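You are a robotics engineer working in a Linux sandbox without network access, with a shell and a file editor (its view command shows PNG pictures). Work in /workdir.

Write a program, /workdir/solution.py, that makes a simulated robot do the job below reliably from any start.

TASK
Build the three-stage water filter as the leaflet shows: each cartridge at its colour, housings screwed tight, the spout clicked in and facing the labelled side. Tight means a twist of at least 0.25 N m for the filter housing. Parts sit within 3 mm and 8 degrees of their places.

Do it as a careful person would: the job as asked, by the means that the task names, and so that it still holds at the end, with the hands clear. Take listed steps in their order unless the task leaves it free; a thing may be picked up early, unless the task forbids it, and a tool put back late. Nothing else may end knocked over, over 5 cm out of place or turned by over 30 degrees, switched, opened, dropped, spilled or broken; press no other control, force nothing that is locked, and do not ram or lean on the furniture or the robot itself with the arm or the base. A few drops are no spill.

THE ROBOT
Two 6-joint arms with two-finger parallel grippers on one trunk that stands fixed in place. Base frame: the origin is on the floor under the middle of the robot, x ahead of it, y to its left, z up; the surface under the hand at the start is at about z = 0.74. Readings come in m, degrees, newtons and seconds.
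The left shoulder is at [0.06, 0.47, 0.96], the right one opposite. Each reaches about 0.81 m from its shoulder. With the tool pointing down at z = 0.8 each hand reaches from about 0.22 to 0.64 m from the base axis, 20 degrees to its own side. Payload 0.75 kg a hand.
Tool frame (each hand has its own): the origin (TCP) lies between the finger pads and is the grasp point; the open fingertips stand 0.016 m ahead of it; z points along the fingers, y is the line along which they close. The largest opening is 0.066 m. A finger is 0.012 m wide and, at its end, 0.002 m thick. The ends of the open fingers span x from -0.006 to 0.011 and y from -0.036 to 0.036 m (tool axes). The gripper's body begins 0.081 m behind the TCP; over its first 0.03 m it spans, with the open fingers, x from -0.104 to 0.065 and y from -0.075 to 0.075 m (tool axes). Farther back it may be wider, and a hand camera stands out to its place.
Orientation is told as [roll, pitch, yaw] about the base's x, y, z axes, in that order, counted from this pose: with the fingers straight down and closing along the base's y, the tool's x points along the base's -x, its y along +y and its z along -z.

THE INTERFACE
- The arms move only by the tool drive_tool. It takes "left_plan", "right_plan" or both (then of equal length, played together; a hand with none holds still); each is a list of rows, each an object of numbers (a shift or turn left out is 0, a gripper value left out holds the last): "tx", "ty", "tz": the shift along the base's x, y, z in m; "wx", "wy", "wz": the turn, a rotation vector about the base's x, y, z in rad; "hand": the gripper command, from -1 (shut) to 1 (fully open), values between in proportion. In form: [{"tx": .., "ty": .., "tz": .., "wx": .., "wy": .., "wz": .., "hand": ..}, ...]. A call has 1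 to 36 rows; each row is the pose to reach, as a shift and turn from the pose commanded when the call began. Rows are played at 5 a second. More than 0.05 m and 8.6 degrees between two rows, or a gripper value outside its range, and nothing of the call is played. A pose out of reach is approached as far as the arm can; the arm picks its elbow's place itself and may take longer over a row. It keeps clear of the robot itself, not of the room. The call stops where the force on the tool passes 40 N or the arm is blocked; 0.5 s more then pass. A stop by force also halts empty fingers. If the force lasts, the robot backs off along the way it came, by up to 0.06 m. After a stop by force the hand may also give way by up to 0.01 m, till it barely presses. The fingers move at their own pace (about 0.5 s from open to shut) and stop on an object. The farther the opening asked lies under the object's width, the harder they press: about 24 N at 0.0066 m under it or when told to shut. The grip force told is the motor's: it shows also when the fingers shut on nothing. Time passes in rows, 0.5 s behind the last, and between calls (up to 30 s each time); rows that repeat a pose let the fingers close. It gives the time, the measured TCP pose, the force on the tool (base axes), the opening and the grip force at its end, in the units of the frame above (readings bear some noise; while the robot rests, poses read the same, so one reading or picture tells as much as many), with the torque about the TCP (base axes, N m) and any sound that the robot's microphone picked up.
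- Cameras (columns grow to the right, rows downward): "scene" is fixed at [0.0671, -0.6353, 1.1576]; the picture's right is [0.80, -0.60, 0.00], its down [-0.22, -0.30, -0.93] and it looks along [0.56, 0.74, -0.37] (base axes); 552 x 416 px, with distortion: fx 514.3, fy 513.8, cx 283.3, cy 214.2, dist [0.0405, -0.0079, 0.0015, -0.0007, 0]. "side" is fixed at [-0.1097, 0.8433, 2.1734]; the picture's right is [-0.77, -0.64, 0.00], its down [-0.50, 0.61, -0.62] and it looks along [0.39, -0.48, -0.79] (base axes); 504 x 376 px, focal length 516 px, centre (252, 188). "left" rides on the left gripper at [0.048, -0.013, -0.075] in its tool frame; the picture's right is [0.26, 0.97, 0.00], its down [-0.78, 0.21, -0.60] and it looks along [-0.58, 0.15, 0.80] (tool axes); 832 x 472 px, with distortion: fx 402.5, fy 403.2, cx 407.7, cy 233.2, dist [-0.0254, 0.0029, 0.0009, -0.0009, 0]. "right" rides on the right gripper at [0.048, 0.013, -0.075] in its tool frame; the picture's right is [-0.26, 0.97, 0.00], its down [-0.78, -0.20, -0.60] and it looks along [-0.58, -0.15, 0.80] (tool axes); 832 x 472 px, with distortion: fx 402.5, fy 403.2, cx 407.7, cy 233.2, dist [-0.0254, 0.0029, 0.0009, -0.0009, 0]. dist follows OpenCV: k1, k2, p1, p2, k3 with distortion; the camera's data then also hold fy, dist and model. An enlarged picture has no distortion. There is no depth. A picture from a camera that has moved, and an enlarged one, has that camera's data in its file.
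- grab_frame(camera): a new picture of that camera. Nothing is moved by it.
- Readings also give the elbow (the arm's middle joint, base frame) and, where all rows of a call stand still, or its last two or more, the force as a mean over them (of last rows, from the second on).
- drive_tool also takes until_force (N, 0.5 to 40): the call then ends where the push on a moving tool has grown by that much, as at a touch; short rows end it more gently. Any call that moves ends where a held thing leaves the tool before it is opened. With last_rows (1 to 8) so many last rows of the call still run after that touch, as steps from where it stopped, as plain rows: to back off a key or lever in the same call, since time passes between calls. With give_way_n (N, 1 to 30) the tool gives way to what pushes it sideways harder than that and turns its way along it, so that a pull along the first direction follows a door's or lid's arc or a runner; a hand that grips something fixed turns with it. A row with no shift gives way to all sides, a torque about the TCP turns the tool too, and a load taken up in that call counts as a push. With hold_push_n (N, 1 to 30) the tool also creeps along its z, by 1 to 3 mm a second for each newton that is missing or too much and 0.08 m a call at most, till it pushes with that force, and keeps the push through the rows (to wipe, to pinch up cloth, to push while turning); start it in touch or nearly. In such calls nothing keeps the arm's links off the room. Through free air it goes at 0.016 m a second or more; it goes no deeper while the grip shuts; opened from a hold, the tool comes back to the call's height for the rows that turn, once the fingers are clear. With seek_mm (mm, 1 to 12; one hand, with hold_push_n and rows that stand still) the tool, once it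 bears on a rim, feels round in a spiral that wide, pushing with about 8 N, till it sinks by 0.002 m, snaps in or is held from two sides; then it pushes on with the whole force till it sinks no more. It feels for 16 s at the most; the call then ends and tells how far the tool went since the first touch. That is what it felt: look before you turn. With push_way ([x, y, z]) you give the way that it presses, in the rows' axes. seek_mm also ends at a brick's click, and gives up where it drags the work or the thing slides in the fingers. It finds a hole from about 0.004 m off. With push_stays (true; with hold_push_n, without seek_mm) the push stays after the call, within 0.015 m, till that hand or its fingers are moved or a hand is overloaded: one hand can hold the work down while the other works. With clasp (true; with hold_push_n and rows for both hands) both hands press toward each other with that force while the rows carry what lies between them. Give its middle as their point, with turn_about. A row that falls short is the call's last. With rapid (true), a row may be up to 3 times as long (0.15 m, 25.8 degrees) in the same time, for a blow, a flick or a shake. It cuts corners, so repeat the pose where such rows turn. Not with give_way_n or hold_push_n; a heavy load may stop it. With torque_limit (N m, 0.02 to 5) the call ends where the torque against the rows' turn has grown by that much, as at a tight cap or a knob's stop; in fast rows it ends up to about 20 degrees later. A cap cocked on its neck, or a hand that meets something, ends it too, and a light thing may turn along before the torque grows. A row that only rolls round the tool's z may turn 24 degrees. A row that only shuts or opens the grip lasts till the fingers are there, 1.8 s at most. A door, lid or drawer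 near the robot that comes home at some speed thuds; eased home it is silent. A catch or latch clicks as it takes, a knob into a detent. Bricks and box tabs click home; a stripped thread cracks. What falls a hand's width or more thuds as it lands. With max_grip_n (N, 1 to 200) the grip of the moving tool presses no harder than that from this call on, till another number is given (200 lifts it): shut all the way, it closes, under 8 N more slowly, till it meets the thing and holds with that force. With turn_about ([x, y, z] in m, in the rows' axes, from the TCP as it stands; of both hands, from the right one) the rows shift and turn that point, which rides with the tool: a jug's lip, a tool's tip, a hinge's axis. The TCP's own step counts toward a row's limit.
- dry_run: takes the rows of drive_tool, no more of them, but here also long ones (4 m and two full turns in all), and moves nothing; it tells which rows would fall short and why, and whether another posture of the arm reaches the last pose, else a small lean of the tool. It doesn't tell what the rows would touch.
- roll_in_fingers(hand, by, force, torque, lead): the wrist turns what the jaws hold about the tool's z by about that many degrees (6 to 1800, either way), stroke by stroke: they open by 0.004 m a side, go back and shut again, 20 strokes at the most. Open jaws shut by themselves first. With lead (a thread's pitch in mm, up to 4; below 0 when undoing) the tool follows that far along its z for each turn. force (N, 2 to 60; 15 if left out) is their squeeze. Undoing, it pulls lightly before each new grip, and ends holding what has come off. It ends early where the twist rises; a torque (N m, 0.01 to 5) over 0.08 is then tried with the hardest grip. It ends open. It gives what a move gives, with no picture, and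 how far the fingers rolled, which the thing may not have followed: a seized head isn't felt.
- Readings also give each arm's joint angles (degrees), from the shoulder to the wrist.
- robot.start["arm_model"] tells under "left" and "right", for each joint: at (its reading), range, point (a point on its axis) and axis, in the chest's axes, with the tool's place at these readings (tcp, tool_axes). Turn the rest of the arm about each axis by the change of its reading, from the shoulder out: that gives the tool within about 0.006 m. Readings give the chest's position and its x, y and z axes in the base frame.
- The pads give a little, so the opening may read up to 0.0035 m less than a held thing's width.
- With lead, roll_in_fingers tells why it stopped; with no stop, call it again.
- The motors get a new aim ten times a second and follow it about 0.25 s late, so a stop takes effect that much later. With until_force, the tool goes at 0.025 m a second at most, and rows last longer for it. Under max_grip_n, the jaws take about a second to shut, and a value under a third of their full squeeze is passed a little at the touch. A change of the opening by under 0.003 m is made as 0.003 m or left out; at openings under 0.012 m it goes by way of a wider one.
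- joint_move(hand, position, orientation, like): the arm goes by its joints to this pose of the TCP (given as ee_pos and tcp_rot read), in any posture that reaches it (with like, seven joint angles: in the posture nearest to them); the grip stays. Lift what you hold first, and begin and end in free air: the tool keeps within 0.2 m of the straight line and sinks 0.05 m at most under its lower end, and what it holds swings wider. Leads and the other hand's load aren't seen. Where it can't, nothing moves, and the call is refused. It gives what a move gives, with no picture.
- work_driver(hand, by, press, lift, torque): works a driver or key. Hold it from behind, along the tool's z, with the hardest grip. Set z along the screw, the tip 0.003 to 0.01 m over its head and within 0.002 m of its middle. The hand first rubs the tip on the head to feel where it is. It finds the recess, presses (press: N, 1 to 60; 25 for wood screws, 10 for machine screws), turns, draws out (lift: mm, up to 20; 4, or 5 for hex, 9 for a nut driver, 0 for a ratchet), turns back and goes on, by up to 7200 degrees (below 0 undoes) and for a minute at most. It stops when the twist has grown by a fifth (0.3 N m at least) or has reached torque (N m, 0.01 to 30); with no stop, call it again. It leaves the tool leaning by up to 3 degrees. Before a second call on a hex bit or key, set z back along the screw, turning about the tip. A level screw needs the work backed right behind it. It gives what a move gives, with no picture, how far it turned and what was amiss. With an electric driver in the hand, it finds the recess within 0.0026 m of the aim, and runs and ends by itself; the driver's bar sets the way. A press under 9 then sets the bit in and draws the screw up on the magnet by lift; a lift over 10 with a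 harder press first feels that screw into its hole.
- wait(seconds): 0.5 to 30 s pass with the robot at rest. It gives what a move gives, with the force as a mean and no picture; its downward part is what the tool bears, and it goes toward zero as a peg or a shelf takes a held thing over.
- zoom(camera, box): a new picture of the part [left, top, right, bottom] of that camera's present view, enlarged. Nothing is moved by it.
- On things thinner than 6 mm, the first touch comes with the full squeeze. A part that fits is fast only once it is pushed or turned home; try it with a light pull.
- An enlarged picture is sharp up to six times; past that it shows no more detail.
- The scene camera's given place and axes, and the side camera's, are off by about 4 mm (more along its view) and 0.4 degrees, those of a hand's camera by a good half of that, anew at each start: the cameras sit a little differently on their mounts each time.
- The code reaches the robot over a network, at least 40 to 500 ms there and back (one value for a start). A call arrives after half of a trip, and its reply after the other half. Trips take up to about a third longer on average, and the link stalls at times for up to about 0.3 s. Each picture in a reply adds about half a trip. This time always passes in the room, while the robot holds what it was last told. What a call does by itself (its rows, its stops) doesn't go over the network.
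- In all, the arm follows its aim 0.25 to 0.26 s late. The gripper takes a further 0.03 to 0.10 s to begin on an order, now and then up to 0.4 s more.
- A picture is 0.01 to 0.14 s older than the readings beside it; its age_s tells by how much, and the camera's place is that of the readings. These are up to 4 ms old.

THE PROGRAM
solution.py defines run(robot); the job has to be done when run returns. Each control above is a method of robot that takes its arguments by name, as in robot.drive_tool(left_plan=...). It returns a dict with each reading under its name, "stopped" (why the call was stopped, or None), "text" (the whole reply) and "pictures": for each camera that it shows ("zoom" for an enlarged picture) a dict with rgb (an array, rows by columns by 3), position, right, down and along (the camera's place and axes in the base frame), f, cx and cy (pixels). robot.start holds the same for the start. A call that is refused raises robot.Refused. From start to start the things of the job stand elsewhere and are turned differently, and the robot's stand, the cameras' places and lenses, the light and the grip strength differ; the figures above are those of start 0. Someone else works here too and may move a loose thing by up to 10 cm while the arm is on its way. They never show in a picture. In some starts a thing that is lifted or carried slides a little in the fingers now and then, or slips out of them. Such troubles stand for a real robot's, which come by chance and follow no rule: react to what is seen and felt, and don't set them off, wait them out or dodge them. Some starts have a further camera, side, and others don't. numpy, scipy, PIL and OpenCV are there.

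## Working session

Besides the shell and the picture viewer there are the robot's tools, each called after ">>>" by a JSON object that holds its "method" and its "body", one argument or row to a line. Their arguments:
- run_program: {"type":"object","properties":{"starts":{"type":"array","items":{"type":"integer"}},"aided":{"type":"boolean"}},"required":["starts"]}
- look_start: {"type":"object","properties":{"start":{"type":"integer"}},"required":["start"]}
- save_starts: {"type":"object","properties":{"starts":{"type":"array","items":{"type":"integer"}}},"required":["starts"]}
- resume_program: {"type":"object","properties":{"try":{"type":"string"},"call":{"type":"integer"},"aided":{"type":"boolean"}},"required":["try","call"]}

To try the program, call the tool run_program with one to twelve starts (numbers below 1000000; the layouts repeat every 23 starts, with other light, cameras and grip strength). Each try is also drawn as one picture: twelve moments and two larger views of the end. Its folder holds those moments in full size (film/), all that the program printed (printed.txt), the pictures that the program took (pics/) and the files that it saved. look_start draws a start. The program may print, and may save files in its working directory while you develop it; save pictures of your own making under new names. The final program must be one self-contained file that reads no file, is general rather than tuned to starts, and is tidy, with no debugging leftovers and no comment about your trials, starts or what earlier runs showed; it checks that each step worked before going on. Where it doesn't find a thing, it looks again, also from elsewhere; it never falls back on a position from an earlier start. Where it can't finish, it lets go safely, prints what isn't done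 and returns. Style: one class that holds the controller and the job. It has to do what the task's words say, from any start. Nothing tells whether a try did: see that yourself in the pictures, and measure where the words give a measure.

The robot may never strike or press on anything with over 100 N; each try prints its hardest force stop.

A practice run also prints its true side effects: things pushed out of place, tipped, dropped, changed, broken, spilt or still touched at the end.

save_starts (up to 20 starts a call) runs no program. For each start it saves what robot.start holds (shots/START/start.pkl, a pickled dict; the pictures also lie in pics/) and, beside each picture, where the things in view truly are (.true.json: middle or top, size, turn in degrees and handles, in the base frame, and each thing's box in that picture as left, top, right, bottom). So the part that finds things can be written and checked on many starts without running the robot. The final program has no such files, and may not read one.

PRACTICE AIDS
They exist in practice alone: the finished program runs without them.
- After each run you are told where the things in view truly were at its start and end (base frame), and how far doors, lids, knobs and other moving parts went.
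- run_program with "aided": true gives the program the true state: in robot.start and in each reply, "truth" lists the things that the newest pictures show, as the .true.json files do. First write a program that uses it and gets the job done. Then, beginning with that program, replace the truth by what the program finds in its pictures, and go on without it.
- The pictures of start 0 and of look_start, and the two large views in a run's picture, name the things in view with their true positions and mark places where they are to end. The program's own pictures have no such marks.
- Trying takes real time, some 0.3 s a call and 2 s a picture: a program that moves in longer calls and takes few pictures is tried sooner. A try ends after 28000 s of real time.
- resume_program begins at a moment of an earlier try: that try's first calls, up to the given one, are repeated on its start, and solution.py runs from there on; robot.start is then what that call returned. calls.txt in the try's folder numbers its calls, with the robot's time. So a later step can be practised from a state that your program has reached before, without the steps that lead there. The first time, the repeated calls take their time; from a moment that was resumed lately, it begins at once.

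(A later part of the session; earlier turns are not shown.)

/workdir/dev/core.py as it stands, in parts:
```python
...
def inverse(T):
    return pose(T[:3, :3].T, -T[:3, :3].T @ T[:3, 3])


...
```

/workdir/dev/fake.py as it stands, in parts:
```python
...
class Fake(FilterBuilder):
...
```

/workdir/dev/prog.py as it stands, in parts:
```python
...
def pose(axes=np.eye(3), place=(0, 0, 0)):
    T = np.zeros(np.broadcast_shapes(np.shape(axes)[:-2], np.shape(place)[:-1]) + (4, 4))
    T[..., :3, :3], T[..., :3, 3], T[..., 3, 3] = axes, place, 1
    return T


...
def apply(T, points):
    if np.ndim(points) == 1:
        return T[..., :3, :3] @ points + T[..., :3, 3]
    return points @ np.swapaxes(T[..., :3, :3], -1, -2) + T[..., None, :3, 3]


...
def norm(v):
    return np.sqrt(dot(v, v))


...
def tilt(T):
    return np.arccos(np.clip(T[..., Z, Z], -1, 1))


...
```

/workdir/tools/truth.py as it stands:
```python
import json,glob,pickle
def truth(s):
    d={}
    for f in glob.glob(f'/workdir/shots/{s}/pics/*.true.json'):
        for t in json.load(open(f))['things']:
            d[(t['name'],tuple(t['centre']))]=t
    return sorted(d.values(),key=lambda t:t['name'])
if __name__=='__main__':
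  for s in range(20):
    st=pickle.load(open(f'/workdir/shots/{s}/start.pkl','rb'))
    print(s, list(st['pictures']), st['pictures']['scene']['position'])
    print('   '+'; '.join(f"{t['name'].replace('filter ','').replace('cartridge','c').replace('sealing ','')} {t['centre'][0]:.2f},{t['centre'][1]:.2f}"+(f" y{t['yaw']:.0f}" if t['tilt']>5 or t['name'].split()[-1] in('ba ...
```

```bash
cd /workdir; cat src/20_arm.py | head -110; cat tools/build.sh; cat dev/resume.py; ls dev tools; ls tries | tail -30
```

```text
# The arms. A posture is six joint angles, the wrist always bent the same way.

SIDE = {"left": 1, "right": -1}
OTHER = {"left": "right", "right": "left"}
JOINT_SIGNS = {"left": np.array([-1, 1, 1, -1, 1, -1]), "right": np.ones(6)}
UPPER_ARM, CRANK, FOREARM, HAND = 0.30585, 11.22 * DEG, 0.3, 0.1997
JOINT_RANGE = np.array([[-120, -60, 36, -150, 14, -171], [120, 66, 160, 150, 116, 171]]) * DEG
DOWN = np.diag([-1.0, 1.0, -1.0])
WIDE = 0.066
COMPLIANCE = np.array([0.37, 0.155, 0.17, 0.7, 0.5, 1.5]) * DEG
FRICTION = np.array([0.22, 0.1, 0.15, 0.17, 0.15, 0.25]) * DEG
LOAD_FRICTION = 0.53
# An arm's unknown errors: joint offsets, shift and tilt of the shoulder, shift and turn of the camera.
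ERROR_SPREAD = np.r_[np.array([0.9, 0.5, 0.5, 2.5, 1.5, 2.5]) * DEG, [2 * MM] * 3, [0.3 * DEG] * 2,
                     [2.5 * MM] * 3, [0.2 * DEG] * 3]
CAMERA_MOUNT = {"left": pose(turn(np.array([-31.16, -23.97, 72.42]) * DEG), [0.0477, -0.01263, -0.0751]),
                "right": pose(turn(np.array([-25.67, -33.36, 100.77]) * DEG), [0.0477, 0.01263, -0.0751])}
# A finger's sections from its tip back: z, least and greatest x, thickness.
FINGER = np.array([[16, -4, 10, 3], [-4, -13, 14, 11], [-42, -29, 23, 30], [-81, -30, 25, 42]]) * MM
FINGERTIP = np.array([2, 0, 9]) * MM
# Balls that fill the gripper's rail, its cameras and the wrist: x, y, z, radius.
PALM = np.array([[x, y, -94, 14] for x in (-25, -4, 17) for y in range(-64, 65, 16)]
                + [[50, y, z, 18] for y in (-13, 13) for z in (-84, -104)]
                + [[x, y, z, 18] for x in (-52, -75, -98) for y in (-9, 9) for z in (-104, -126)]
                + [[0, 0, z, 40] for z in (-135, -170, -200)]) * MM
GRIPPER = [block((-115, -80, -240), (70, 80, -75)), block((-30, -70, -75), (25, 70, 16))]


def shoulder(hand):
    return np.array([0.06, 0.47 * SIDE[hand], 0.96])


def tool_axes(heading, lean, roll=0.0):
    """The tool pointing down, its tip leant toward the heading; at roll 0 the camera is underneath."""
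    return rot(Z, heading) @ rot(Y, np.pi - lean) @ rot(Z, roll)


def chain(hand, q):
    """The tool's pose, and a point on and the direction of each joint's axis."""
    q = np.moveaxis(q, -1, 0)
    waist = rot(Z, q[0])
    elbow = shoulder(hand) + (waist @ rot(Y, q[1] + CRANK))[..., Z] * UPPER_ARM
    top = np.broadcast_to(shoulder(hand), elbow.shape)
    forearm = waist @ rot(Y, q[1] + q[2]) @ rot(Z, q[3])
    wrist = elbow + forearm[..., Z] * FOREARM
    tool = forearm @ rot(Y, q[4]) @ rot(Z, q[5])
    return (pose(tool, wrist + tool[..., Z] * HAND), np.stack([top, top, elbow, wrist, wrist, wrist], -2),
            np.stack([waist[..., Z], waist[..., Y], waist[..., Y], forearm[..., Z], forearm[..., Y], tool[..., Z]], -2))


def forward(hand, q):
    return chain(hand, q)[0]


def jacobian(hand, q, point=(0, 0, 0)):
    T, points, axes = chain(hand, q)
    return np.vstack([np.cross(axes, apply(T, point) - points).T, axes.T])


def joints_for(hand, T):
    """The posture for a tool pose; a pose out of reach gives a straight elbow, which is out of range."""
    wrist = T[..., :3, 3] - T[..., :3, Z] * HAND - shoulder(hand)
    bend = np.arccos(np.clip((dot(wrist, wrist) - UPPER_ARM ** 2 - FOREARM ** 2) / (2 * UPPER_ARM * FOREARM), -1, 1))
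    upper = (np.arctan2(norm(wrist[..., :2]), wrist[..., Z])
             - np.arctan2(FOREARM * np.sin(bend), UPPER_ARM + FOREARM * np.cos(bend)))
    M = rot(Y, -upper - bend) @ rot(Z, -bearing(wrist)) @ T[..., :3, :3]
    return np.stack([bearing(wrist), upper - CRANK, bend + CRANK, bearing(M[..., Z]), tilt(M),
                     np.arctan2(M[..., Z, Y], -M[..., Z, X])], -1)


def joint_margin(q):
    return np.minimum(q - JOINT_RANGE[0], JOINT_RANGE[1] - q).min(-1)


def joint_loads(hand, q, force):
    """Torques on the joints from the links' weight and from a force on the tool."""
    T, points, axes = chain(hand, q)
    top, elbow, wrist = np.moveaxis(points, -2, 0)[1:4]
    return sum(dot(axes, np.cross(at[..., None, :] - points, load)) * (np.arange(6) < carriers)
               for load, at, carriers in ((-7.7 * UP, 0.32 * top + 0.68 * elbow, 2),
                                          (-7.3 * UP, 0.4 * elbow + 0.6 * wrist, 3),
                                          (-7.4 * UP, apply(T, [-0.006, 0, -0.115]), 6), (force, T[..., :3, 3], 6)))


def mount(hand, errors):
    lean = rot(X, errors[..., 9]) @ rot(Y, errors[..., 10])
    return pose(lean, shoulder(hand) + errors[..., 6:9] - lean @ shoulder(hand))


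def true_tool(hand, q, errors):
    return mount(hand, errors) @ forward(hand, q + errors[..., :6])


def true_camera(hand, q, errors):
    return true_tool(hand, q, errors) @ moved(CAMERA_MOUNT[hand], errors[..., 11:17])


def finger_balls(opening):
    balls = []
    for z in np.array([14, 9, 2, -7, -18, -31, -46, -64]) * MM:
        low, high, thickness = (np.interp(-z, -FINGER[:, 0], column) for column in FINGER.T[1:])
        radius = thickness / 2
        balls += [[x, side * (opening / 2 + radius), z, radius]
                  for side in (-1, 1) for x in np.linspace(low + 0.8 * radius, high - 0.8 * radius, 3)]
    return np.array(balls)

#!/bin/bash
# builds dev/prog.py from src; with "final" also solution.py
cd /workdir && cat src/*.py > dev/prog.py && python3 -c "import sys; sys.path.insert(0,'dev'); import prog" && if [ "$1" = final ]; then cp dev/prog.py solution.py; fi
from devc import *
class Wrap:
    def __init__(s,r):
        s.r=r; s.Refused=r.Refused; a=r.grab_frame(camera='left'); b=r.grab_frame(camera='right')
        s.start=dict(r.wait(seconds=.5),pictures={**a['pictures'],**b['pictures']})
    def __getattr__(s,n): return getattr(s.r,n)
def restore(robot,run,n,cls=Dev):
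    d=pickle.load(open(f'/workdir/runs/{run}/log.pkl','rb')); c=cls(Wrap(robot)); c.room=ROOM; c.tag='job'
    m=[m for m in d['meta'] if m['n']>n][0]
    for k,T in m['things']:
        t=c.add(KN[k],T)
        if t.kind is TRAY: tray=t
        if t.kind is RING: t.bar=tray.pose[:3,Y]
    c.base=c.things[0]; c.base.unsettled=False; c.base_places=d['places']
    for h,a in c.arms.items(): a.errors=d['errors'][h]; c.anchor(a)
    handy=sorted(c.things,key=lambda t:(tilt(t.pose)>1,t.pose[X,3])); c.parts=[t for k in (RING,*CARTRIDGES[::-1],HOUSING,SPOUT) for t in handy if t.kind is k]
    for p in c.parts:
        for x,seat in c.seats(p).items():
            if norm(gap(p.pose,seat)[:3])<.005: p.place,p.home,p.tight=x,True,True
    return c
dev:
__pycache__
core.py
core_v1.py
devc.py
devsol.py
exp.py
fake.py
kin.py
off.py
prog.py
resume.py
showlog.py
vis.py

tools:
brief.sh
build.sh
calls.py
cands.py
fake.sh
fakedrop.py
fakenew.py
feats.py
feats2.py
foot.py
held.py
mont.py
out.sh
recs.py
recs2.py
spots.py
spotstat.py
state.py
stock.py
sub.py
track.py
truth.pyls: cannot access 'tries': No such file or directory
```

```bash
cd /workdir; cat dev/devsol.py | tail -120 | head -130; cat tmp/t3.py; cat tools/cands.py
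```

```text
import sys; sys.path.insert(0,'/workdir/dev')
from devc import *
def run(robot):
    print=divert(); c=Dev(robot)
    try: c.run()
    except Exception: print(traceback.format_exc())
    finally: c.save()
import sys; sys.path.insert(0,'/workdir/tools')
from cands import *
R=Run('035_start78'); true=[r for r in R.recs if r['kind']=='spout' and r['ok'] and 940<r['n'][-1]<=964][-1]['pose']
for r in R.recs:
    if r['kind']=='spout' and r['by']=='spot' and 680<r['n'][-1]<945:
        K,V,c,p=setup(R,r); c.recognise(p,[true],V,-1,least_score=-9)
        print(r['n'],r['ok'],'true e%.2f c%.2f'%(edge_match(K.edges,p.pose,V,.8*MM,c.screens(p,p.pose)),colour_match(K,p.pose,V)),'raw %.2f'%edge_match(K.edges,p.pose,V,4.8*MM),[round(float(shown(v,apply(true,K.marks)).mean()),1) for v in V])
"""cands.py RUN...: true and false candidate fits for recorded recognitions"""
import sys; sys.path.insert(0,'/workdir/dev')
from off import *
def setup(R,r):
    K=KN[r['kind']]; V=[R.view(n) for n in r['n']]
    c=FilterBuilder.__new__(FilterBuilder); c.things=[Record(kind=KN[k],pose=T,place=None) for k,T in r['things']]; c.base=c.things[0]; c.random=np.random.default_rng(0)
    if r['by']=='found':
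        for v in V[1:]: v.free&=free_of_fingers(v,V[0].tool,V[0].m['width'])
    return K,V,c,c.things[r['index']]
def truths(R,r):
    ns=[n for n in R.m if r['n'][0]<=n<=r['n'][-1]]
    return [t for n in ns for t in R.m[n]['truth'] or [] if known(t) and true_thing(t)[0].name==r['kind']]
def error(K,T,tr):
    return min([max(norm(t['centre']-middle(K,T))*1000,min(abs(t['tilt']-tilt(T)/DEG),99 if K in(SPOUT,HOUSING) else abs(180-t['tilt']-tilt(T)/DEG))*.6) for t in tr]+[99])
if __name__=='__main__':
  for name in sys.argv[1:]:
    R=Run(name); out=[]; cnt={}; seen=set()
    for i,r in enumerate(R.recs):
        if r['kind'] in('base','tray') or R.m[r['n'][-1]]['tag']!='job' or r['by']=='measure_held' or tuple(r['n']) in seen: continue
        key=(r['kind'],r['by']); cnt[key]=cnt.get(key,0)+1; seen.add(tuple(r['n']))
        if cnt[key]>(8 if r['kind']=='spout' else 4 if r['by']=='spot' or r['kind']=='housing' else 2) or r['by']=='pick' and cnt[key]>2: continue
        K,V,c,p=setup(R,r); g=list(r['guesses']); tr=truths(R,r)
        if r['by']=='inspect':
            mid=centre(K,g[0]); att=moved(g[0],-xyz(*mid[:2],TABLE+.025))
            g+=[T for T in resting_poses(K,att,V,mid,.04,True,c.random) if error(K,T,tr)>14][:3]
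        for T in g+[r['pose']]:
            T=refine(K.edges,T,V,c.screens(p,T),[.005]*3+[.08]*3); out.append((i,T,error(K,T,tr)))
    pickle.dump(out,open(f'/workdir/tmp/cand_{name}.pkl','wb'))
```

```bash
cd /workdir; cat dev/devc.py; cat dev/off.py; ls runs | tail -30; cat runs/038*/printed.txt | head -40; cat tools/out.sh tools/brief.sh; cat tools/fakenew.py
```

```text
from prog import *
import sys, prog, pickle, time, traceback
np.set_printoptions(precision=2,suppress=True,linewidth=200)
KINDS={'white':CARTRIDGES[0],'black':CARTRIDGES[1],'orange':CARTRIDGES[2],'sealing':RING,'filter housing':HOUSING,'filter spout':SPOUT,'tray':TRAY,'filter base':BASE}
def known(t): return any((n in t['name'] if n=='tray' else t['name'].startswith(n)) for n in KINDS)
def true_thing(t):
    kind=[k for n,k in KINDS.items() if (n in t['name'] if n=='tray' else t['name'].startswith(n))][-1]; c=np.array(t['centre']); yaw=t['yaw']*DEG
    if kind is TRAY: T=flat_pose([c[0],c[1],yaw+np.pi/2])
    elif kind is BASE: T=flat_pose([c[0],c[1],yaw])
    elif kind is SPOUT: T=pose(rot(Z,yaw-np.pi/2),c)@pose(place=[-.028,0,-.0745])
    elif t['tilt']>45: T=pose(rot(Z,yaw)@rot(Y,np.pi/2),c)@pose(place=-UP*kind.height/2)
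    else: T=pose(place=c-UP*kind.height/2)
    return kind,T
def middle(kind,T): return apply(T,np.array([.028,0,.0745])) if kind is SPOUT else centre(kind,T)
import builtins
def divert():
    f=open('out.txt','w',buffering=1); real=builtins.print
    def pr(*a,**k): k['file']=f; real(*a,**k)
    globals()['print']=pr; prog.print=pr; return pr
class Log:
    cap=1250
    def __init__(s,robot): s.r=robot; s.start=robot.start; s.Refused=robot.Refused; s.log=[]; s.n=0; s.last=robot.start
    def __getattr__(s,name):
        def f(**kw):
            if s.n>=Log.cap: raise TimeoutError('call cap')
            s.n+=1; r=s.last=getattr(s.r,name)(**kw)
            s.log.append(dict(n=s.n,call=name,kw=kw,r={k:v for k,v in r.items() if k!='pictures'},cpu=time.process_time())); return r
        return f
class Dev(FilterBuilder):
    def __init__(s,robot):
        s.meta=[]; s.recs=[]; s.tag='start'; super().__init__(Log(robot))
    def read(s,r):
        s.reply=r
        if r.get('heard'): print('HEARD',s.robot.n,r['heard'])
        return super().read(r)
    def persist(s,step,*a):
        s.tag={'take_stock':'explore','fetch_base':'drag'}.get(step.__name__,'job'); ok=super().persist(step,*a)
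        print('STEP',s.robot.n,step.__name__,'ok' if ok else 'FAILED','t%.0f'%s.reply['t'],np.round(flat_place(s.base.pose)*[1000,1000,1/DEG]),'trust %s'%np.sort([x.trust for x in s.sightings])[:4]); return ok
    def fit(s,part):
        ok=super().fit(part); ok and print('HOME',s.robot.n,part.kind.name); return ok
    def note_base(s,v):
        ok=super().note_base(v)
        if not ok and s.base or ok and s.sightings[-1].trust<.45: print(' note',s.robot.n,ok and '%.2f'%s.sightings[-1].trust)
        return ok
    def search(s,part): print('SEARCH',s.robot.n,part.kind.name); super().search(part)
    def plan_slide(s):
        arm,T,pull=p=super().plan_slide(); print('SLIDE',s.robot.n,np.round(flat_place(s.base.pose)*[1000,1000,1/DEG]),arm.hand[0],'%.0f@%.0f l%.0f drag %d'%(norm(pull)*1000,bearing(pull)/DEG,180-tilt(T)/DEG,s.drag)); return p
    def stroke(s,arm,seat,span,speed,limit):
        r=super().stroke(arm,seat,span,speed,limit); s.strokes.append('%s%s'%(limit,'!' if r else '')); return r
    def screw(s,*a):
        s.strokes=[]; r=super().screw(*a); print('SCREW',s.robot.n,r,*s.strokes); return r
    def click(s,*a):
        n=s.robot.n; r=super().click(*a); print('CLICK',n,s.robot.n,r,[round(e['r']['right_contact_force'][2]) for e in s.robot.log[n:]]); return r
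    def press_ring(s,*a): print('PRESS',s.robot.n); super().press_ring(*a)
    def develop(s,arm,picture):
        v=super().develop(arm,picture); v.n=s.robot.n
        s.meta.append(dict(n=s.robot.n,hand=arm.hand,q=v.q,errors=arm.errors.copy(),width=arm.width,tag=s.tag,truth=s.robot.last.get('truth'),zoom='dist' not in picture,
                           things=[(t.kind.name,t.pose.copy()) for t in s.things],held=arm.held and (arm.held.kind.name,arm.grasp.copy())))
        return v
    def truth(s,name='',cam='side'):
        return [t for t in s.robot.grab_frame(camera=cam)['truth'] if name in t['name']]
    def all_truth(s):
        d={}
        for r in [s.robot.start]+[e['r'] for e in s.robot.log]:
            for t in filter(known,r.get('truth') or []): d[t['name'],tuple(np.round(np.array(t['centre'])/.02))]=t
        return list(d.values())
    def say(s,a,tag=''):
        r=s.reply; T=s.tool(a); h=a.hand
        extra=[f'{k}: {v}' for k,v in r.items() if not k.startswith(('left_','right_','chest')) and k not in('t','text','truth','pictures') and 'allow a turn' not in k and v]
        print(tag,h[0],s.robot.n,np.round(apply(inverse(s.base.pose),T[:3,3])*1000,1) if s.base else '','q6 %.0f w %.1f'%(a.q[5]/DEG,a.width*1000),r[h+'_finger_force'],'F',r[h+'_contact_force'],'tz',r[h+'_ft_torque'][2],*[x[:110] for x in extra])
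    def rel(s,kind,T):
        """estimate and truth of the centre, both in the base's frame"""
        if s.base is None: return ''
        e=apply(inverse(s.base.pose),middle(kind,T)); out='est %s t%.1f'%(np.round(e*1000,1),tilt(T)/DEG)+(' yaw %.1f'%(wrap(bearing(T[:,X])-bearing(s.base.pose[:,X])+np.pi/2)/DEG) if kind is SPOUT else '')
        tr=s.robot.last.get('truth')
        for t in tr or []:
            if t['name']=='filter base': s.tb=true_thing(t)[1]
        if tr and hasattr(s,'tb'):
            c=[(apply(inverse(s.tb),np.array(t["centre"]))-e,t['tilt']) for t in tr if known(t) and true_thing(t)[0].name==kind.name]
            if c: d,t=min(c,key=lambda x:norm(x[0])); out+=' true-est %s t%.1f'%(np.round(d*1000,1),t)
        return out
    def recognise(s,part,guesses,views,*a,**k):
        ok=super().recognise(part,guesses,views,*a,**k); K,T=part.kind,part.pose
        if a[0]==.62 and not ok: pass
        elif not ok or sys._getframe(1).f_code.co_name!='pick' and s.tag!='explore': print(' rec',s.robot.n,sys._getframe(1).f_code.co_name,K.name,'OK' if ok else 'FAIL','v%d'%len(views),'e%.2f c%.2f'%(edge_match(K.edges,T,views,.8*MM,s.screens(part,T)),colour_match(K,T,views)),s.rel(K,T))
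        s.recs.append(dict(n=[v.n for v in views],kind=K.name,guesses=np.array(guesses),pose=T,ok=ok,by=sys._getframe(1).f_code.co_name,index=[t is part for t in s.things].index(True),things=[(t.kind.name,t.pose.copy()) for t in s.things]))
        return ok
    def settle(s,arm,T,tip=np.zeros(3),*a,**k):
        n=s.robot.n; m=lambda:np.round((apply(s.tool(arm),tip)-apply(T,tip))*1000,1); m0=m(); super().settle(arm,T,tip,*a,**k); s.robot.n-n>3 and print('  settle',n,arm.hand[0],m0,'->',m(),s.robot.n-n)
    def pick(s,part,arm,stance,hold):
        h=part.kind.holds[hold]; aim=stance@h
        print('HOLD',s.robot.n,part.kind.name,arm.hand,'lean %.0f/%.0f camz %.1f z%.0f'%(180-tilt(part.pose@aim)/DEG,180-tilt(h)/DEG,h[2,0],h[2,3]*1000),'q',np.round(s.posture(arm,part.pose@aim)/DEG),'slant %.0f'%(np.arcsin(aim[2,1])/DEG)); return super().pick(part,arm,stance,hold)
    def anchor(s,arm):
        if s.reply.get('stopped') and 'torque' not in s.reply['stopped']: s.say(arm,'STOP')
        super().anchor(arm)
    def let_go(s,arm,*a,**k):
        T=s.tool(arm,arm.goal); super().let_go(arm,*a,**k); d=gap(s.tool(arm,arm.goal),T)[:3]; norm(d[:2])>.005 and print(' BACK',s.robot.n,np.round(d*1000))
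    def draw_out(s,arm):
        sc=[]; f=prog.edge_match; prog.edge_match=lambda *a:(sc.append(f(*a)),sc[-1])[1]
        try: super().draw_out(arm)
        finally: prog.edge_match=f; print('DRAW',s.robot.n,np.array(sc),'sag %.1f'%(gap(s.tool(arm,arm.goal),s.tool(arm))[Z]*1000))
    def lower(s,arm,*a,**k):
        n=s.robot.n; r=super().lower(arm,*a,**k); s.robot.n-n>1 and print(' LOWER',n,arm.held.kind.name,s.robot.n-n,r); return r
    def save(s):
        pickle.dump(dict(log=s.robot.log,meta=s.meta,recs=s.recs,errors={h:a.errors for h,a in s.arms.items()},places=s.base_places),open('log.pkl','wb')); print('cpu %.0f calls %d t %.0f'%(time.process_time(),s.robot.n,s.reply['t']))
    def dump(s,name):
        pickle.dump({k:v for k,v in s.__dict__.items() if k not in('robot','meta','recs','troubles')},open(f'/workdir/tmp/{name}.pkl','wb')); print('DUMP',name,s.robot.n)
    def load(s,name):
        d=pickle.load(open(f'/workdir/tmp/{name}.pkl','rb')); s.__dict__.update(d); s.room=ROOM
        for t in s.things: t.kind=KN[t.kind.name]
        s.read(s.robot.wait(seconds=.5))
        for a in s.arms.values(): s.anchor(a)
KN={k.name:k for k in (RING,*CARTRIDGES,HOUSING,SPOUT,TRAY,BASE,SLEEVE)}
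import sys; sys.path[:0]=['/workdir/dev','/workdir/tools']
from devc import *
import glob, json
from mont import mont
def loadpic(f):
    p=json.load(open(f[:-4]+'.json')); p={k:(np.array(v,float) if isinstance(v,list) else v) for k,v in p.items()}; p['rgb']=cv2.imread(f)[:,:,::-1].copy(); return p
class Run:
    def __init__(s,name):
        s.name=name; s.dir='/workdir/runs/'+name; s.__dict__.update(pickle.load(open(s.dir+'/log.pkl','rb')))
        F=sorted((f for f in glob.glob(s.dir+'/pics/*.png') if '/000_' not in f),key=lambda f:int(f.split('/')[-1].split('_')[0]))
        N=[e['n'] for e in s.log if e['call'] in('grab_frame','zoom')]; s.files=dict(zip(N,F[len(F)-len(N):])); s.m={m['n']:m for m in s.meta if m['n']}
    def view(s,n,final=False):
        m=s.m[n]; p=loadpic(s.files[n]); err=s.errors[m['hand']] if final else m['errors']
        K=np.array([[p["f"],0,p["cx"]],[0,p.get("fy",p["f"]),p["cy"]],[0,0,1]]); rgb=p['rgb']
        if 'dist' in p: rgb=cv2.remap(rgb,*cv2.initUndistortRectifyMap(K,p['dist'],None,K,rgb.shape[1::-1],cv2.CV_32FC1),cv2.INTER_CUBIC,borderMode=cv2.BORDER_REPLICATE)
        v=Record(n=n,arm=Record(hand=m['hand'],errors=err),q=m['q'],camera=true_camera(m['hand'],m['q'],err),tool=true_tool(m['hand'],m['q'],err),rgb=rgb,focus=K.diagonal()[:2],centre=K[:2,2],m=m)
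        v.free=free_of_fingers(v,v.tool,m['width']); return v
    def survey(s): return [s.view(n,True) for n,m in s.m.items() if m['tag']=='explore' and not m['zoom']]
    def things(s):
        d={}
        for m in s.meta:
            if m['tag'] in('start','explore'):
                for t in m['truth'] or []:
                    if known(t): d[t['name'],tuple(np.round(np.array(t['centre'])/.02))]=t
        return [Record(kind=k,pose=T) for k,T in map(true_thing,d.values())]
def patch(v,centre,size,pts=(),out=260,label='',cols=None):
    u=project(v,np.array([centre]))[0]; r=size/2*v.focus[0]/apply(inverse(v.camera),centre)[2]; k=out/(2*r)
    M=np.array([[k,0,out/2-k*u[0]],[0,k,out/2-k*u[1]]]); im=cv2.warpAffine(np.ascontiguousarray(v.rgb[...,::-1]),M,(out,out),flags=cv2.INTER_CUBIC)
    for i,p in enumerate(np.reshape(pts,(-1,2))): cv2.circle(im,tuple(np.round(M@[*p,1]).astype(int).clip(-9999,9999).tolist()),1,(0,255,0) if cols is None else cols[i],-1)
    cv2.putText(im,label,(2,12),0,.4,(0,0,0),3); cv2.putText(im,label,(2,12),0,.4,(0,255,255),1); return im
def sheet(ims,cols,out='/workdir/tmp/a.png'):
    ims=list(ims); ims+=[ims[0]*0]*(-len(ims)%cols); cv2.imwrite(out,np.vstack([np.hstack(ims[i:i+cols]) for i in range(0,len(ims),cols)]))
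def oldviews(run,only=None):
    import kin
    out={}
    for p in kin.runpics('/workdir/runs/'+run):
        h=p['cam']; k=int(p['file'].split('/')[-1][:3])
        if h not in SIDE or (only and k not in only): continue
        R=Run.__new__(Run); n=p['e']['note'][h]; R.m={k:dict(hand=h,q=n['q'],errors=n['err'],width=n['width'])}; R.files={k:p['file']}; out[k]=R.view(k)
    np.set_printoptions(precision=2); return out
def overlay(v,kind,T,centre,size,out=400,label='',screens=(),edges=None):
    pts,px,nr,ok=outline(kind.edges if edges is None else edges,T,v); ok&=shown(v,pts)&~hidden(placed(kind.solids,T)+list(screens),pts,v.camera[:3,3])
    return patch(v,apply(T,centre),size,px[ok],out,label)
032_start30
032_start35
032_start41
033_start2
033_start47
033_start5
033_start52
033_start57
033_start7
034_start46
034_start48
034_start49
034_start53
034_start54
034_start59
035_start70
035_start73
035_start74
035_start75
035_start78
035_start79
035_start80
035_start83
035_start84
035_start85
035_start86
035_start88
036_start86
037_start86
038_start86
#!/bin/bash
# out.sh RUNPREFIX [grep args]
p=$1; shift
for d in /workdir/runs/$p*; do echo "== $(basename $d)"; sed 's/sealing //; s/ cartridge//; s/  */ /g; s/\[ /[/g; s/ \]/]/g; s/ found / held /; s/true-est/d/' $d/out.txt | grep -E "${1:-.}" | cut -c1-${W:-170}; done; date +%H:%M
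#!/bin/bash
# brief.sh RUN [regex] : first few of each kind of line
W=${W:-125} /workdir/tools/out.sh $1 "${2:-Trying|SEARCH|FAIL|Not |FORCED|PRESS|Error|SCREW [0-9]* False|CLICK}" | awk -v m=${M:-2} '/^==/{delete c} {k=$0; gsub(/[-0-9. ]+/,"",k); c[k]++; if(c[k]<=m) print}' | sed 's/Trying again, since/!/'
"""kinematic dry run on perturbed layouts: fakenew.py SEED..."""
import sys; sys.path[:0]=['/workdir/dev','/workdir/tools']
from fake import *
def make(seed):
    c=Fake(seed%20,seed); r=np.random.default_rng(seed); old=[t.pose for t in c.things]
    about=lambda p,d,a:pose(rot(Z,a),p+d)@pose(place=-p)
    for _ in range(500):
        M={s:about(xyz(.56,.3*s,0),r.uniform(-1,1,3)*[.025,.012,0],r.uniform(-6,6)*DEG) for s in(1,-1)}
        for t,T in zip(c.things,old):
            t.pose=about(T[:3,3],r.uniform(-1,1,3)*[.025,.02,0],r.uniform(0,7))@T if t is c.base else M[np.sign(T[1,3])]@T
            if tilt(T)>1: t.pose=about(centre(t.kind,t.pose),r.uniform(-1,1,3)*[.012,.015,0],r.uniform(-25,25)*DEG)@t.pose
        if all(distance_to([s for o in c.things if o is not t and (t is c.base or o.kind is not TRAY) for s in placed(o.kind.solids,o.pose)],apply(t.pose,t.kind.marks)).min()>(.01 if t is c.base else -.002) for t in c.things if t is c.base or tilt(t.pose)>1): break
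    return c
if __name__=='__main__':
  for seed in map(int,sys.argv[1:]):
    c=make(seed); at=np.round(flat_place(c.base.pose)*[1000,1000,1/DEG]); prog.print=lambda m:c.out.append(' !'+m[-30:]) if not c.out or m[-20:] not in c.out[-1] else None
    c.run(); print(seed,'OK' if all(p.home for p in c.parts) else 'FAIL',at,np.round(flat_place(c.base.pose)*[1000,1000,1/DEG]),''.join(c.out[:-1])[:260],flush=True)
```

```bash
cd /workdir; cut -c1-260 runs/038_start86/out.txt; ls runs | grep -E "start(17|40|63|86)$"; grep -n "housing" runs/035_start86/out.txt | head -12 | cut -c1-200; for r in $(ls runs | grep -E "start17$"); do echo $r; grep -nE "housing|Trying" runs/$r/out.txt | head -12 | cut -c1-200; done; ls shots | tr '\n' ' '
```

```text
HOLD 2 housing right lean 19/20 camz -0.3 z72 q [ 32.  30.  97. -18.  67. 135.] slant 0
picked H [0.424, -0.307, 0.802] 0 -9.0 T ([0.558, -0.318, 0.751], 0, -88.0) w 0.0543 [-2.4, -1.2, 4.3] [0.29, -0.03, -0.06] [ 0. -0. -0.  0. -0. -0.]
jaws [ 0.99 -0.14  0.  ] way [ 1.   -0.07 -0.  ]
tip 0 H [0.424, -0.307, 0.802] 0 -9.0 T ([0.558, -0.318, 0.751], 0, -88.0) w 0.0543 [-2.5, 0.6, 19.0] [0.16, 0.06, -0.14] [ 0. -0. -0.  0. -0. -0.]
tip 15 H [0.428, -0.305, 0.804] 3 -9.0 T ([0.559, -0.317, 0.752], 0, -88.0) w 0.0609 [-11.8, -3.7, 7.3] [-0.12, -2.84, -0.02] [-1.  1. -4. -1. -1. -1.]
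tip 22 H [0.431, -0.302, 0.808] 5 -10.0 T ([0.56, -0.315, 0.754], 1, -89.0) w 0.066 [-13.4, -1.4, 10.6] [-0.4, -3.49, -0.12] [-1.  5. -2. -1. -2. -1.]
wait H [0.432, -0.303, 0.807] 5 -10.0 T ([0.561, -0.315, 0.753], 1, -89.0) w 0.066 [-8.4, -0.9, 9.2] [-0.33, -2.56, -0.07] [ 0.  4. -3. -1. -1. -1.]
tip 28 H [0.439, -0.299, 0.821] 9 -11.0 T ([0.564, -0.313, 0.76], 4, -90.0) w 0.0657 [-22.0, -4.3, 21.8] [-0.23, -5.5, -0.33] [ 5.  8. 12. -1. -4. -1.]
wait H [0.443, -0.299, 0.818] 9 -13.0 T ([0.567, -0.311, 0.757], 2, -90.0) w 0.066 [-8.4, -1.9, 18.8] [0.34, -4.54, 0.16] [ 9.  7.  9. -0. -4. -0.]
tip 34 H [0.435, -0.295, 0.823] 28 -6.0 T ([0.564, -0.311, 0.751], 0, -90.0) w 0.0546 [-20.4, -5.9, 28.7] [0.93, -3.65, 0.06] [ 3.  9. 17.  1. -3.  0.]
wait H [0.435, -0.296, 0.822] 29 -6.0 T ([0.564, -0.311, 0.751], 0, -90.0) w 0.0546 [-17.3, -4.8, 27.6] [0.88, -3.55, 0.04] [ 3.  9. 16.  1. -2.  0.]
relax H [0.436, -0.296, 0.824] 29 -6.0 T ([0.565, -0.311, 0.751], 0, -90.0) w 0.0546 [-5.1, 1.6, 19.0] [0.55, -2.33, 0.02] [ 5.  9. 18.  0. -2.  0.]
lift H [0.434, -0.304, 0.838] 31 -7.0 T ([0.565, -0.311, 0.751], 0, -90.0) w 0.0546 [8.4, 4.9, -4.3] [0.03, -0.16, -0.08] [ 2.  2.  2.  0. -0. -0.]
cpu 3 calls 17 t 837
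025_start17
035_start86
036_start86
037_start86
038_start86
52: rec 315 inspect housing OK v2 e0.69 c0.71 est [276.6 -65.9  62.4] t0.6 true-est [-0.2  0.5 -0.4] t0.0
53:HOLD 315 housing right lean 19/20 camz -0.3 z72 q [ 32.  30.  97. -18.  67. 135.] slant 0
54: rec 329 found housing OK v3 e0.50 c0.55 est [-106.3    2.4  213.7] t1.7 true-est [ 1.1 -2.7 -2.7] t1.0
55: LOWER 331 housing 7 False
56:Trying again, since the housing doesn't go on.
64: rec 366 found housing OK v3 e0.69 c0.67 est [-104.1   -0.5  215.7] t10.5 true-est [-1.1  0.2  0.3] t10.0
65: LOWER 370 housing 3 False
66:Trying again, since the housing doesn't go on.
84:SEARCH 423 housing
86: rec 437 spot housing FAIL v5 e-0.01 c0.00 est [ 351.3 -196.6   57.5] t0.0 true-est [-249.4   88.1   -7.5] t116.0
87: rec 448 spot housing FAIL v5 e0.02 c0.00 est [ 351.3 -196.6   57.5] t0.0 true-est [-249.4   88.1   -7.5] t116.0
88: rec 459 spot housing OK v5 e0.53 c0.79 est [ 101.4 -109.    48. ] t116.1 true-est [0.6 0.5 2. ] t116.0
025_start17
0 1 10 11 12 13 14 15 16 17 18 19 2 3 4 5 6 7 8 9 
```

```bash
cd /workdir; cat dev/fake.py | head -60; cat > tmp/t4.py <<'E'
import sys; sys.path[:0]=['/workdir/dev','/workdir/tools']
from fake import *
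for s in range(20):
    c=Fake(s,s); out=[]
    trays=[t for t in c.things if t.kind is TRAY]
    for t in c.things:
        if t.kind in (HOUSING,*CARTRIDGES) and tilt(t.pose)<.3 if False else (t.kind is HOUSING or any(t.kind is k for k in CARTRIDGES)):
            tr=min(trays,key=lambda x:norm(x.pose[:3,3]-t.pose[:3,3])); p=apply(inverse(tr.pose),t.pose[:3,3])*1000
            out.append('%s%s(%.0f,%.0f,%.0f)'%(t.kind.name[0],'L' if tilt(t.pose)>.3 else '',*p))
    print(s,*out)
E
OMP_NUM_THREADS=1 python3 tmp/t4.py
```

```text
"""kinematic dry run of the whole job; vision replaced by belief"""
import sys; sys.path[:0]=['/workdir/dev','/workdir/tools']
from devc import *
from truth import truth
prog.slipped_poses=lambda *a:[]; prog.free_of_fingers=lambda v,*a,f=free_of_fingers:f(v,*a) if hasattr(v,"rgb") else 1
class Fake(FilterBuilder):
    def __init__(s,st,seed=0):
        super().__init__(Record(Refused=KeyError,start=pickle.load(open(f'/workdir/shots/{st}/start.pkl','rb')))); s.room=ROOM; s.out=[]; s.rows=0; s.calls=0; s.random=np.random.default_rng(seed)
        for a in s.arms.values():
            if seed: a.errors=s.random.normal(size=17)*ERROR_SPREAD
            a.q=s.posture(a,pose(tool_axes(0,0),[0.3,0.48*SIDE[a.hand],1.02])); s.anchor(a)
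        tr=truth(st)
        for t in tr:
            th=s.add(*true_thing(t))
            if th.kind is BASE: s.base=th; th.unsettled=False; s.base_places=[flat_place(th.pose)]
            if th.kind is RING: th.bar=rot(Z,t['yaw']*DEG+np.pi/2)[:,Y]
            if th.kind is SPOUT: s.add(SLEEVE,th.pose)
        names=[t['name'] for t in tr]; r=[t for t in tr if 'ring' in t['name'] or 'filter cartridge' in t['name']]
        if 'cartridge tray' not in names: s.add(TRAY,flat_pose([*np.mean([t['centre'] for t in r],0)[:2],r[0]['yaw']*DEG+np.pi/2]))
        if 'housing tray' not in names:
            t=[t for t in tr if 'spout' in t['name']][0]; s.add(TRAY,flat_pose([*t['centre'][:2],t['yaw']*DEG+np.pi/2])@pose(place=[0,.055,0]))
    def anchor(s,a): a.goal=a.command=a.q; a.way=np.zeros(6)
    def play(s,a,commands,**o):
        a.q=a.goal; a.command=commands[-1]; s.rows+=len(commands); s.calls+=1
        if a.opening: a.width=a.opening
        elif not a.held:
            t=min(s.things,key=lambda t:distance_to(placed(t.kind.solids,t.pose),apply(s.tool(a),FINGERTIP))+(t.kind is TRAY)); a.width=getattr(t.kind,'width',.046)
        if 'torque_limit' in o: raise RuntimeError('torque')
    def look(s,a,points=None): return Record(free=1)
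    def recognise(s,part,guesses,*a,**k): part.pose=guesses[0]; return True
    def note_base(s,v):
        if s.base.unsettled: s.base_places.append(0)
        s.base.unsettled=False; return True
    def take_stock(s):
        handy = sorted(s.things, key=lambda thing: (tilt(thing.pose) > 1, thing.pose[X, 3]))
        s.parts = [thing for kind in (RING, *CARTRIDGES[::-1], HOUSING, SPOUT) for thing in handy if thing.kind is kind]; return True
    def draw_out(s,arm): prog.edge_match=lambda *a:1; super().draw_out(arm)
    def click(s,p): super().click(p); s.snapped=True
    def stopovers(s,p,*a): r=super().stopovers(p,*a); s.out.append(' S%d'%(len(r)/len(p.kind.turns))+''.join('+-'[int(T[2,1]<0)] for T in r[:8] if p.kind is SPOUT)); return r
    def pull_clear(s,p): s.out.append(' pull'+'+-'[int(p.pose[2,1]<0)]); super().pull_clear(p)
    def plan_slide(s):
        arm,T,pull=plan=super().plan_slide(); p=flat_place(s.base.pose); n=apply(inverse(s.base.pose)@T,FINGERTIP)[0]
        for i in range(20):
            lever=n*rot(Z,p[2])[:2,0]; d=pull[:2]/20; sw=(lever[0]*d[1]-lever[1]*d[0])/(.11**2+n*n)
            p=np.r_[p[:2]+lever+d-n*rot(Z,p[2]+sw)[:2,0],p[2]+sw]
        s.next=flat_pose(p+s.random.normal(size=3)*[.003,.003,.03]); s.out.append('.'); return plan
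    def study_base(s,arm,n):
        if hasattr(s,'next'): s.base.pose=s.next
        super().study_base(arm,min(n,1))
    def let_go(s,arm,*a): T=s.tool(arm,arm.goal); super().let_go(arm,*a); norm(gap(s.tool(arm,arm.goal),T)[:2])>.005 and s.out.append('<')
    def set_down(s,arm,*p): part=arm.held; super().set_down(arm,*p); s.out.append(' down%s t%.0f'%(part.pose[:2,3],tilt(part.pose)/DEG))
    def pick(s,part,arm,stance,hold):
        h=part.kind.holds[hold]; aim=stance@h
        s.out.append(' %s%s%s%.0f/%.0f%s%.0f'%(part.kind.name[0] if part.kind is not RING else 'r','L' if tilt(part.pose)>1 else '',arm.hand[0].upper(),180-tilt(part.pose@aim)/DEG,180-tilt(h)/DEG,('o' if h[0,0]>0 else 's') if part.kind is SPOUT else '^' if h[2,0]>.01 else '_',h[2,3]*1000)); return super().pick(part,arm,stance,hold)
if __name__=='__main__':
    seed=int(sys.argv[1])
    for st in map(int,sys.argv[2:]):
        c=Fake(st,seed); t0=time.time(); prog.print=lambda m:c.out.append(' !'+m.replace('Trying again, since ','')) if not c.out or m[-20:] not in c.out[-1] else None
        try: c.run()
        except ValueError as e: c.out.append(' ValueError %s'%e)
0 b(-88,50,4) hL(-194,87,28) h(0,45,4) h(88,44,4) o(1,51,4) w(88,50,4)
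1 b(-88,47,4) hL(-109,-72,32) h(1,45,4) h(89,45,4) o(-1,47,4) w(87,48,4)
2 b(-89,49,4) hL(-92,78,32) h(-0,45,4) h(88,46,4) o(-1,50,4) w(87,51,4)
3 b(-88,51,4) hL(-182,-40,28) h(-0,45,4) h(88,44,4) o(-0,50,4) w(88,50,4)
4 b(-88,48,4) h(-87,46,4) h(1,45,4) h(89,45,4) o(-0,48,4) w(88,47,4)
5 b(-88,47,4) hL(-172,-9,28) h(1,45,4) h(89,45,4) o(0,47,4) w(87,48,4)
6 b(-88,48,4) hL(-93,-87,32) h(2,45,4) h(90,44,4) o(0,47,4) w(88,47,4)
7 b(-89,50,4) hL(-109,11,32) h(-1,45,4) h(88,46,4) o(-0,50,4) w(88,50,4)
8 b(-88,48,4) h(-88,44,4) h(0,45,4) h(89,45,4) o(0,47,4) w(88,47,4)
9 b(-88,48,4) hL(-91,-68,32) h(1,44,4) h(90,45,4) o(1,47,4) w(88,46,4)
10 b(-88,47,4) hL(-167,90,28) h(1,45,4) h(89,45,4) o(-1,48,4) w(87,48,4)
11 b(-88,49,4) hL(-101,56,32) h(1,45,4) h(89,46,4) o(-0,50,4) w(88,50,4)
12 b(-88,50,4) hL(-71,75,32) h(0,45,4) h(88,45,4) o(1,50,4) w(89,49,4)
13 b(-88,50,4) h(-87,44,4) h(1,45,4) h(88,46,4) o(0,50,4) w(88,50,4)
14 b(-89,49,4) hL(-182,71,28) h(-1,45,4) h(87,46,4) o(-1,49,4) w(88,50,4)
15 b(-88,48,4) hL(-77,-59,32) h(2,45,4) h(90,44,4) o(1,48,4) w(88,47,4)
16 b(-89,49,4) hL(-163,130,28) h(2,45,4) h(90,44,4) o(-1,49,4) w(87,50,4)
17 b(-88,50,4) h(-134,16,5) h(-0,45,4) h(88,45,4) o(0,50,4) w(88,49,4)
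18 b(-88,51,4) hL(-112,33,32) h(0,45,4) h(88,46,4) o(-0,50,4) w(88,51,4)
19 b(-88,50,4) hL(-98,44,32) h(1,45,4) h(88,45,4) o(0,49,4) w(88,50,4)
```

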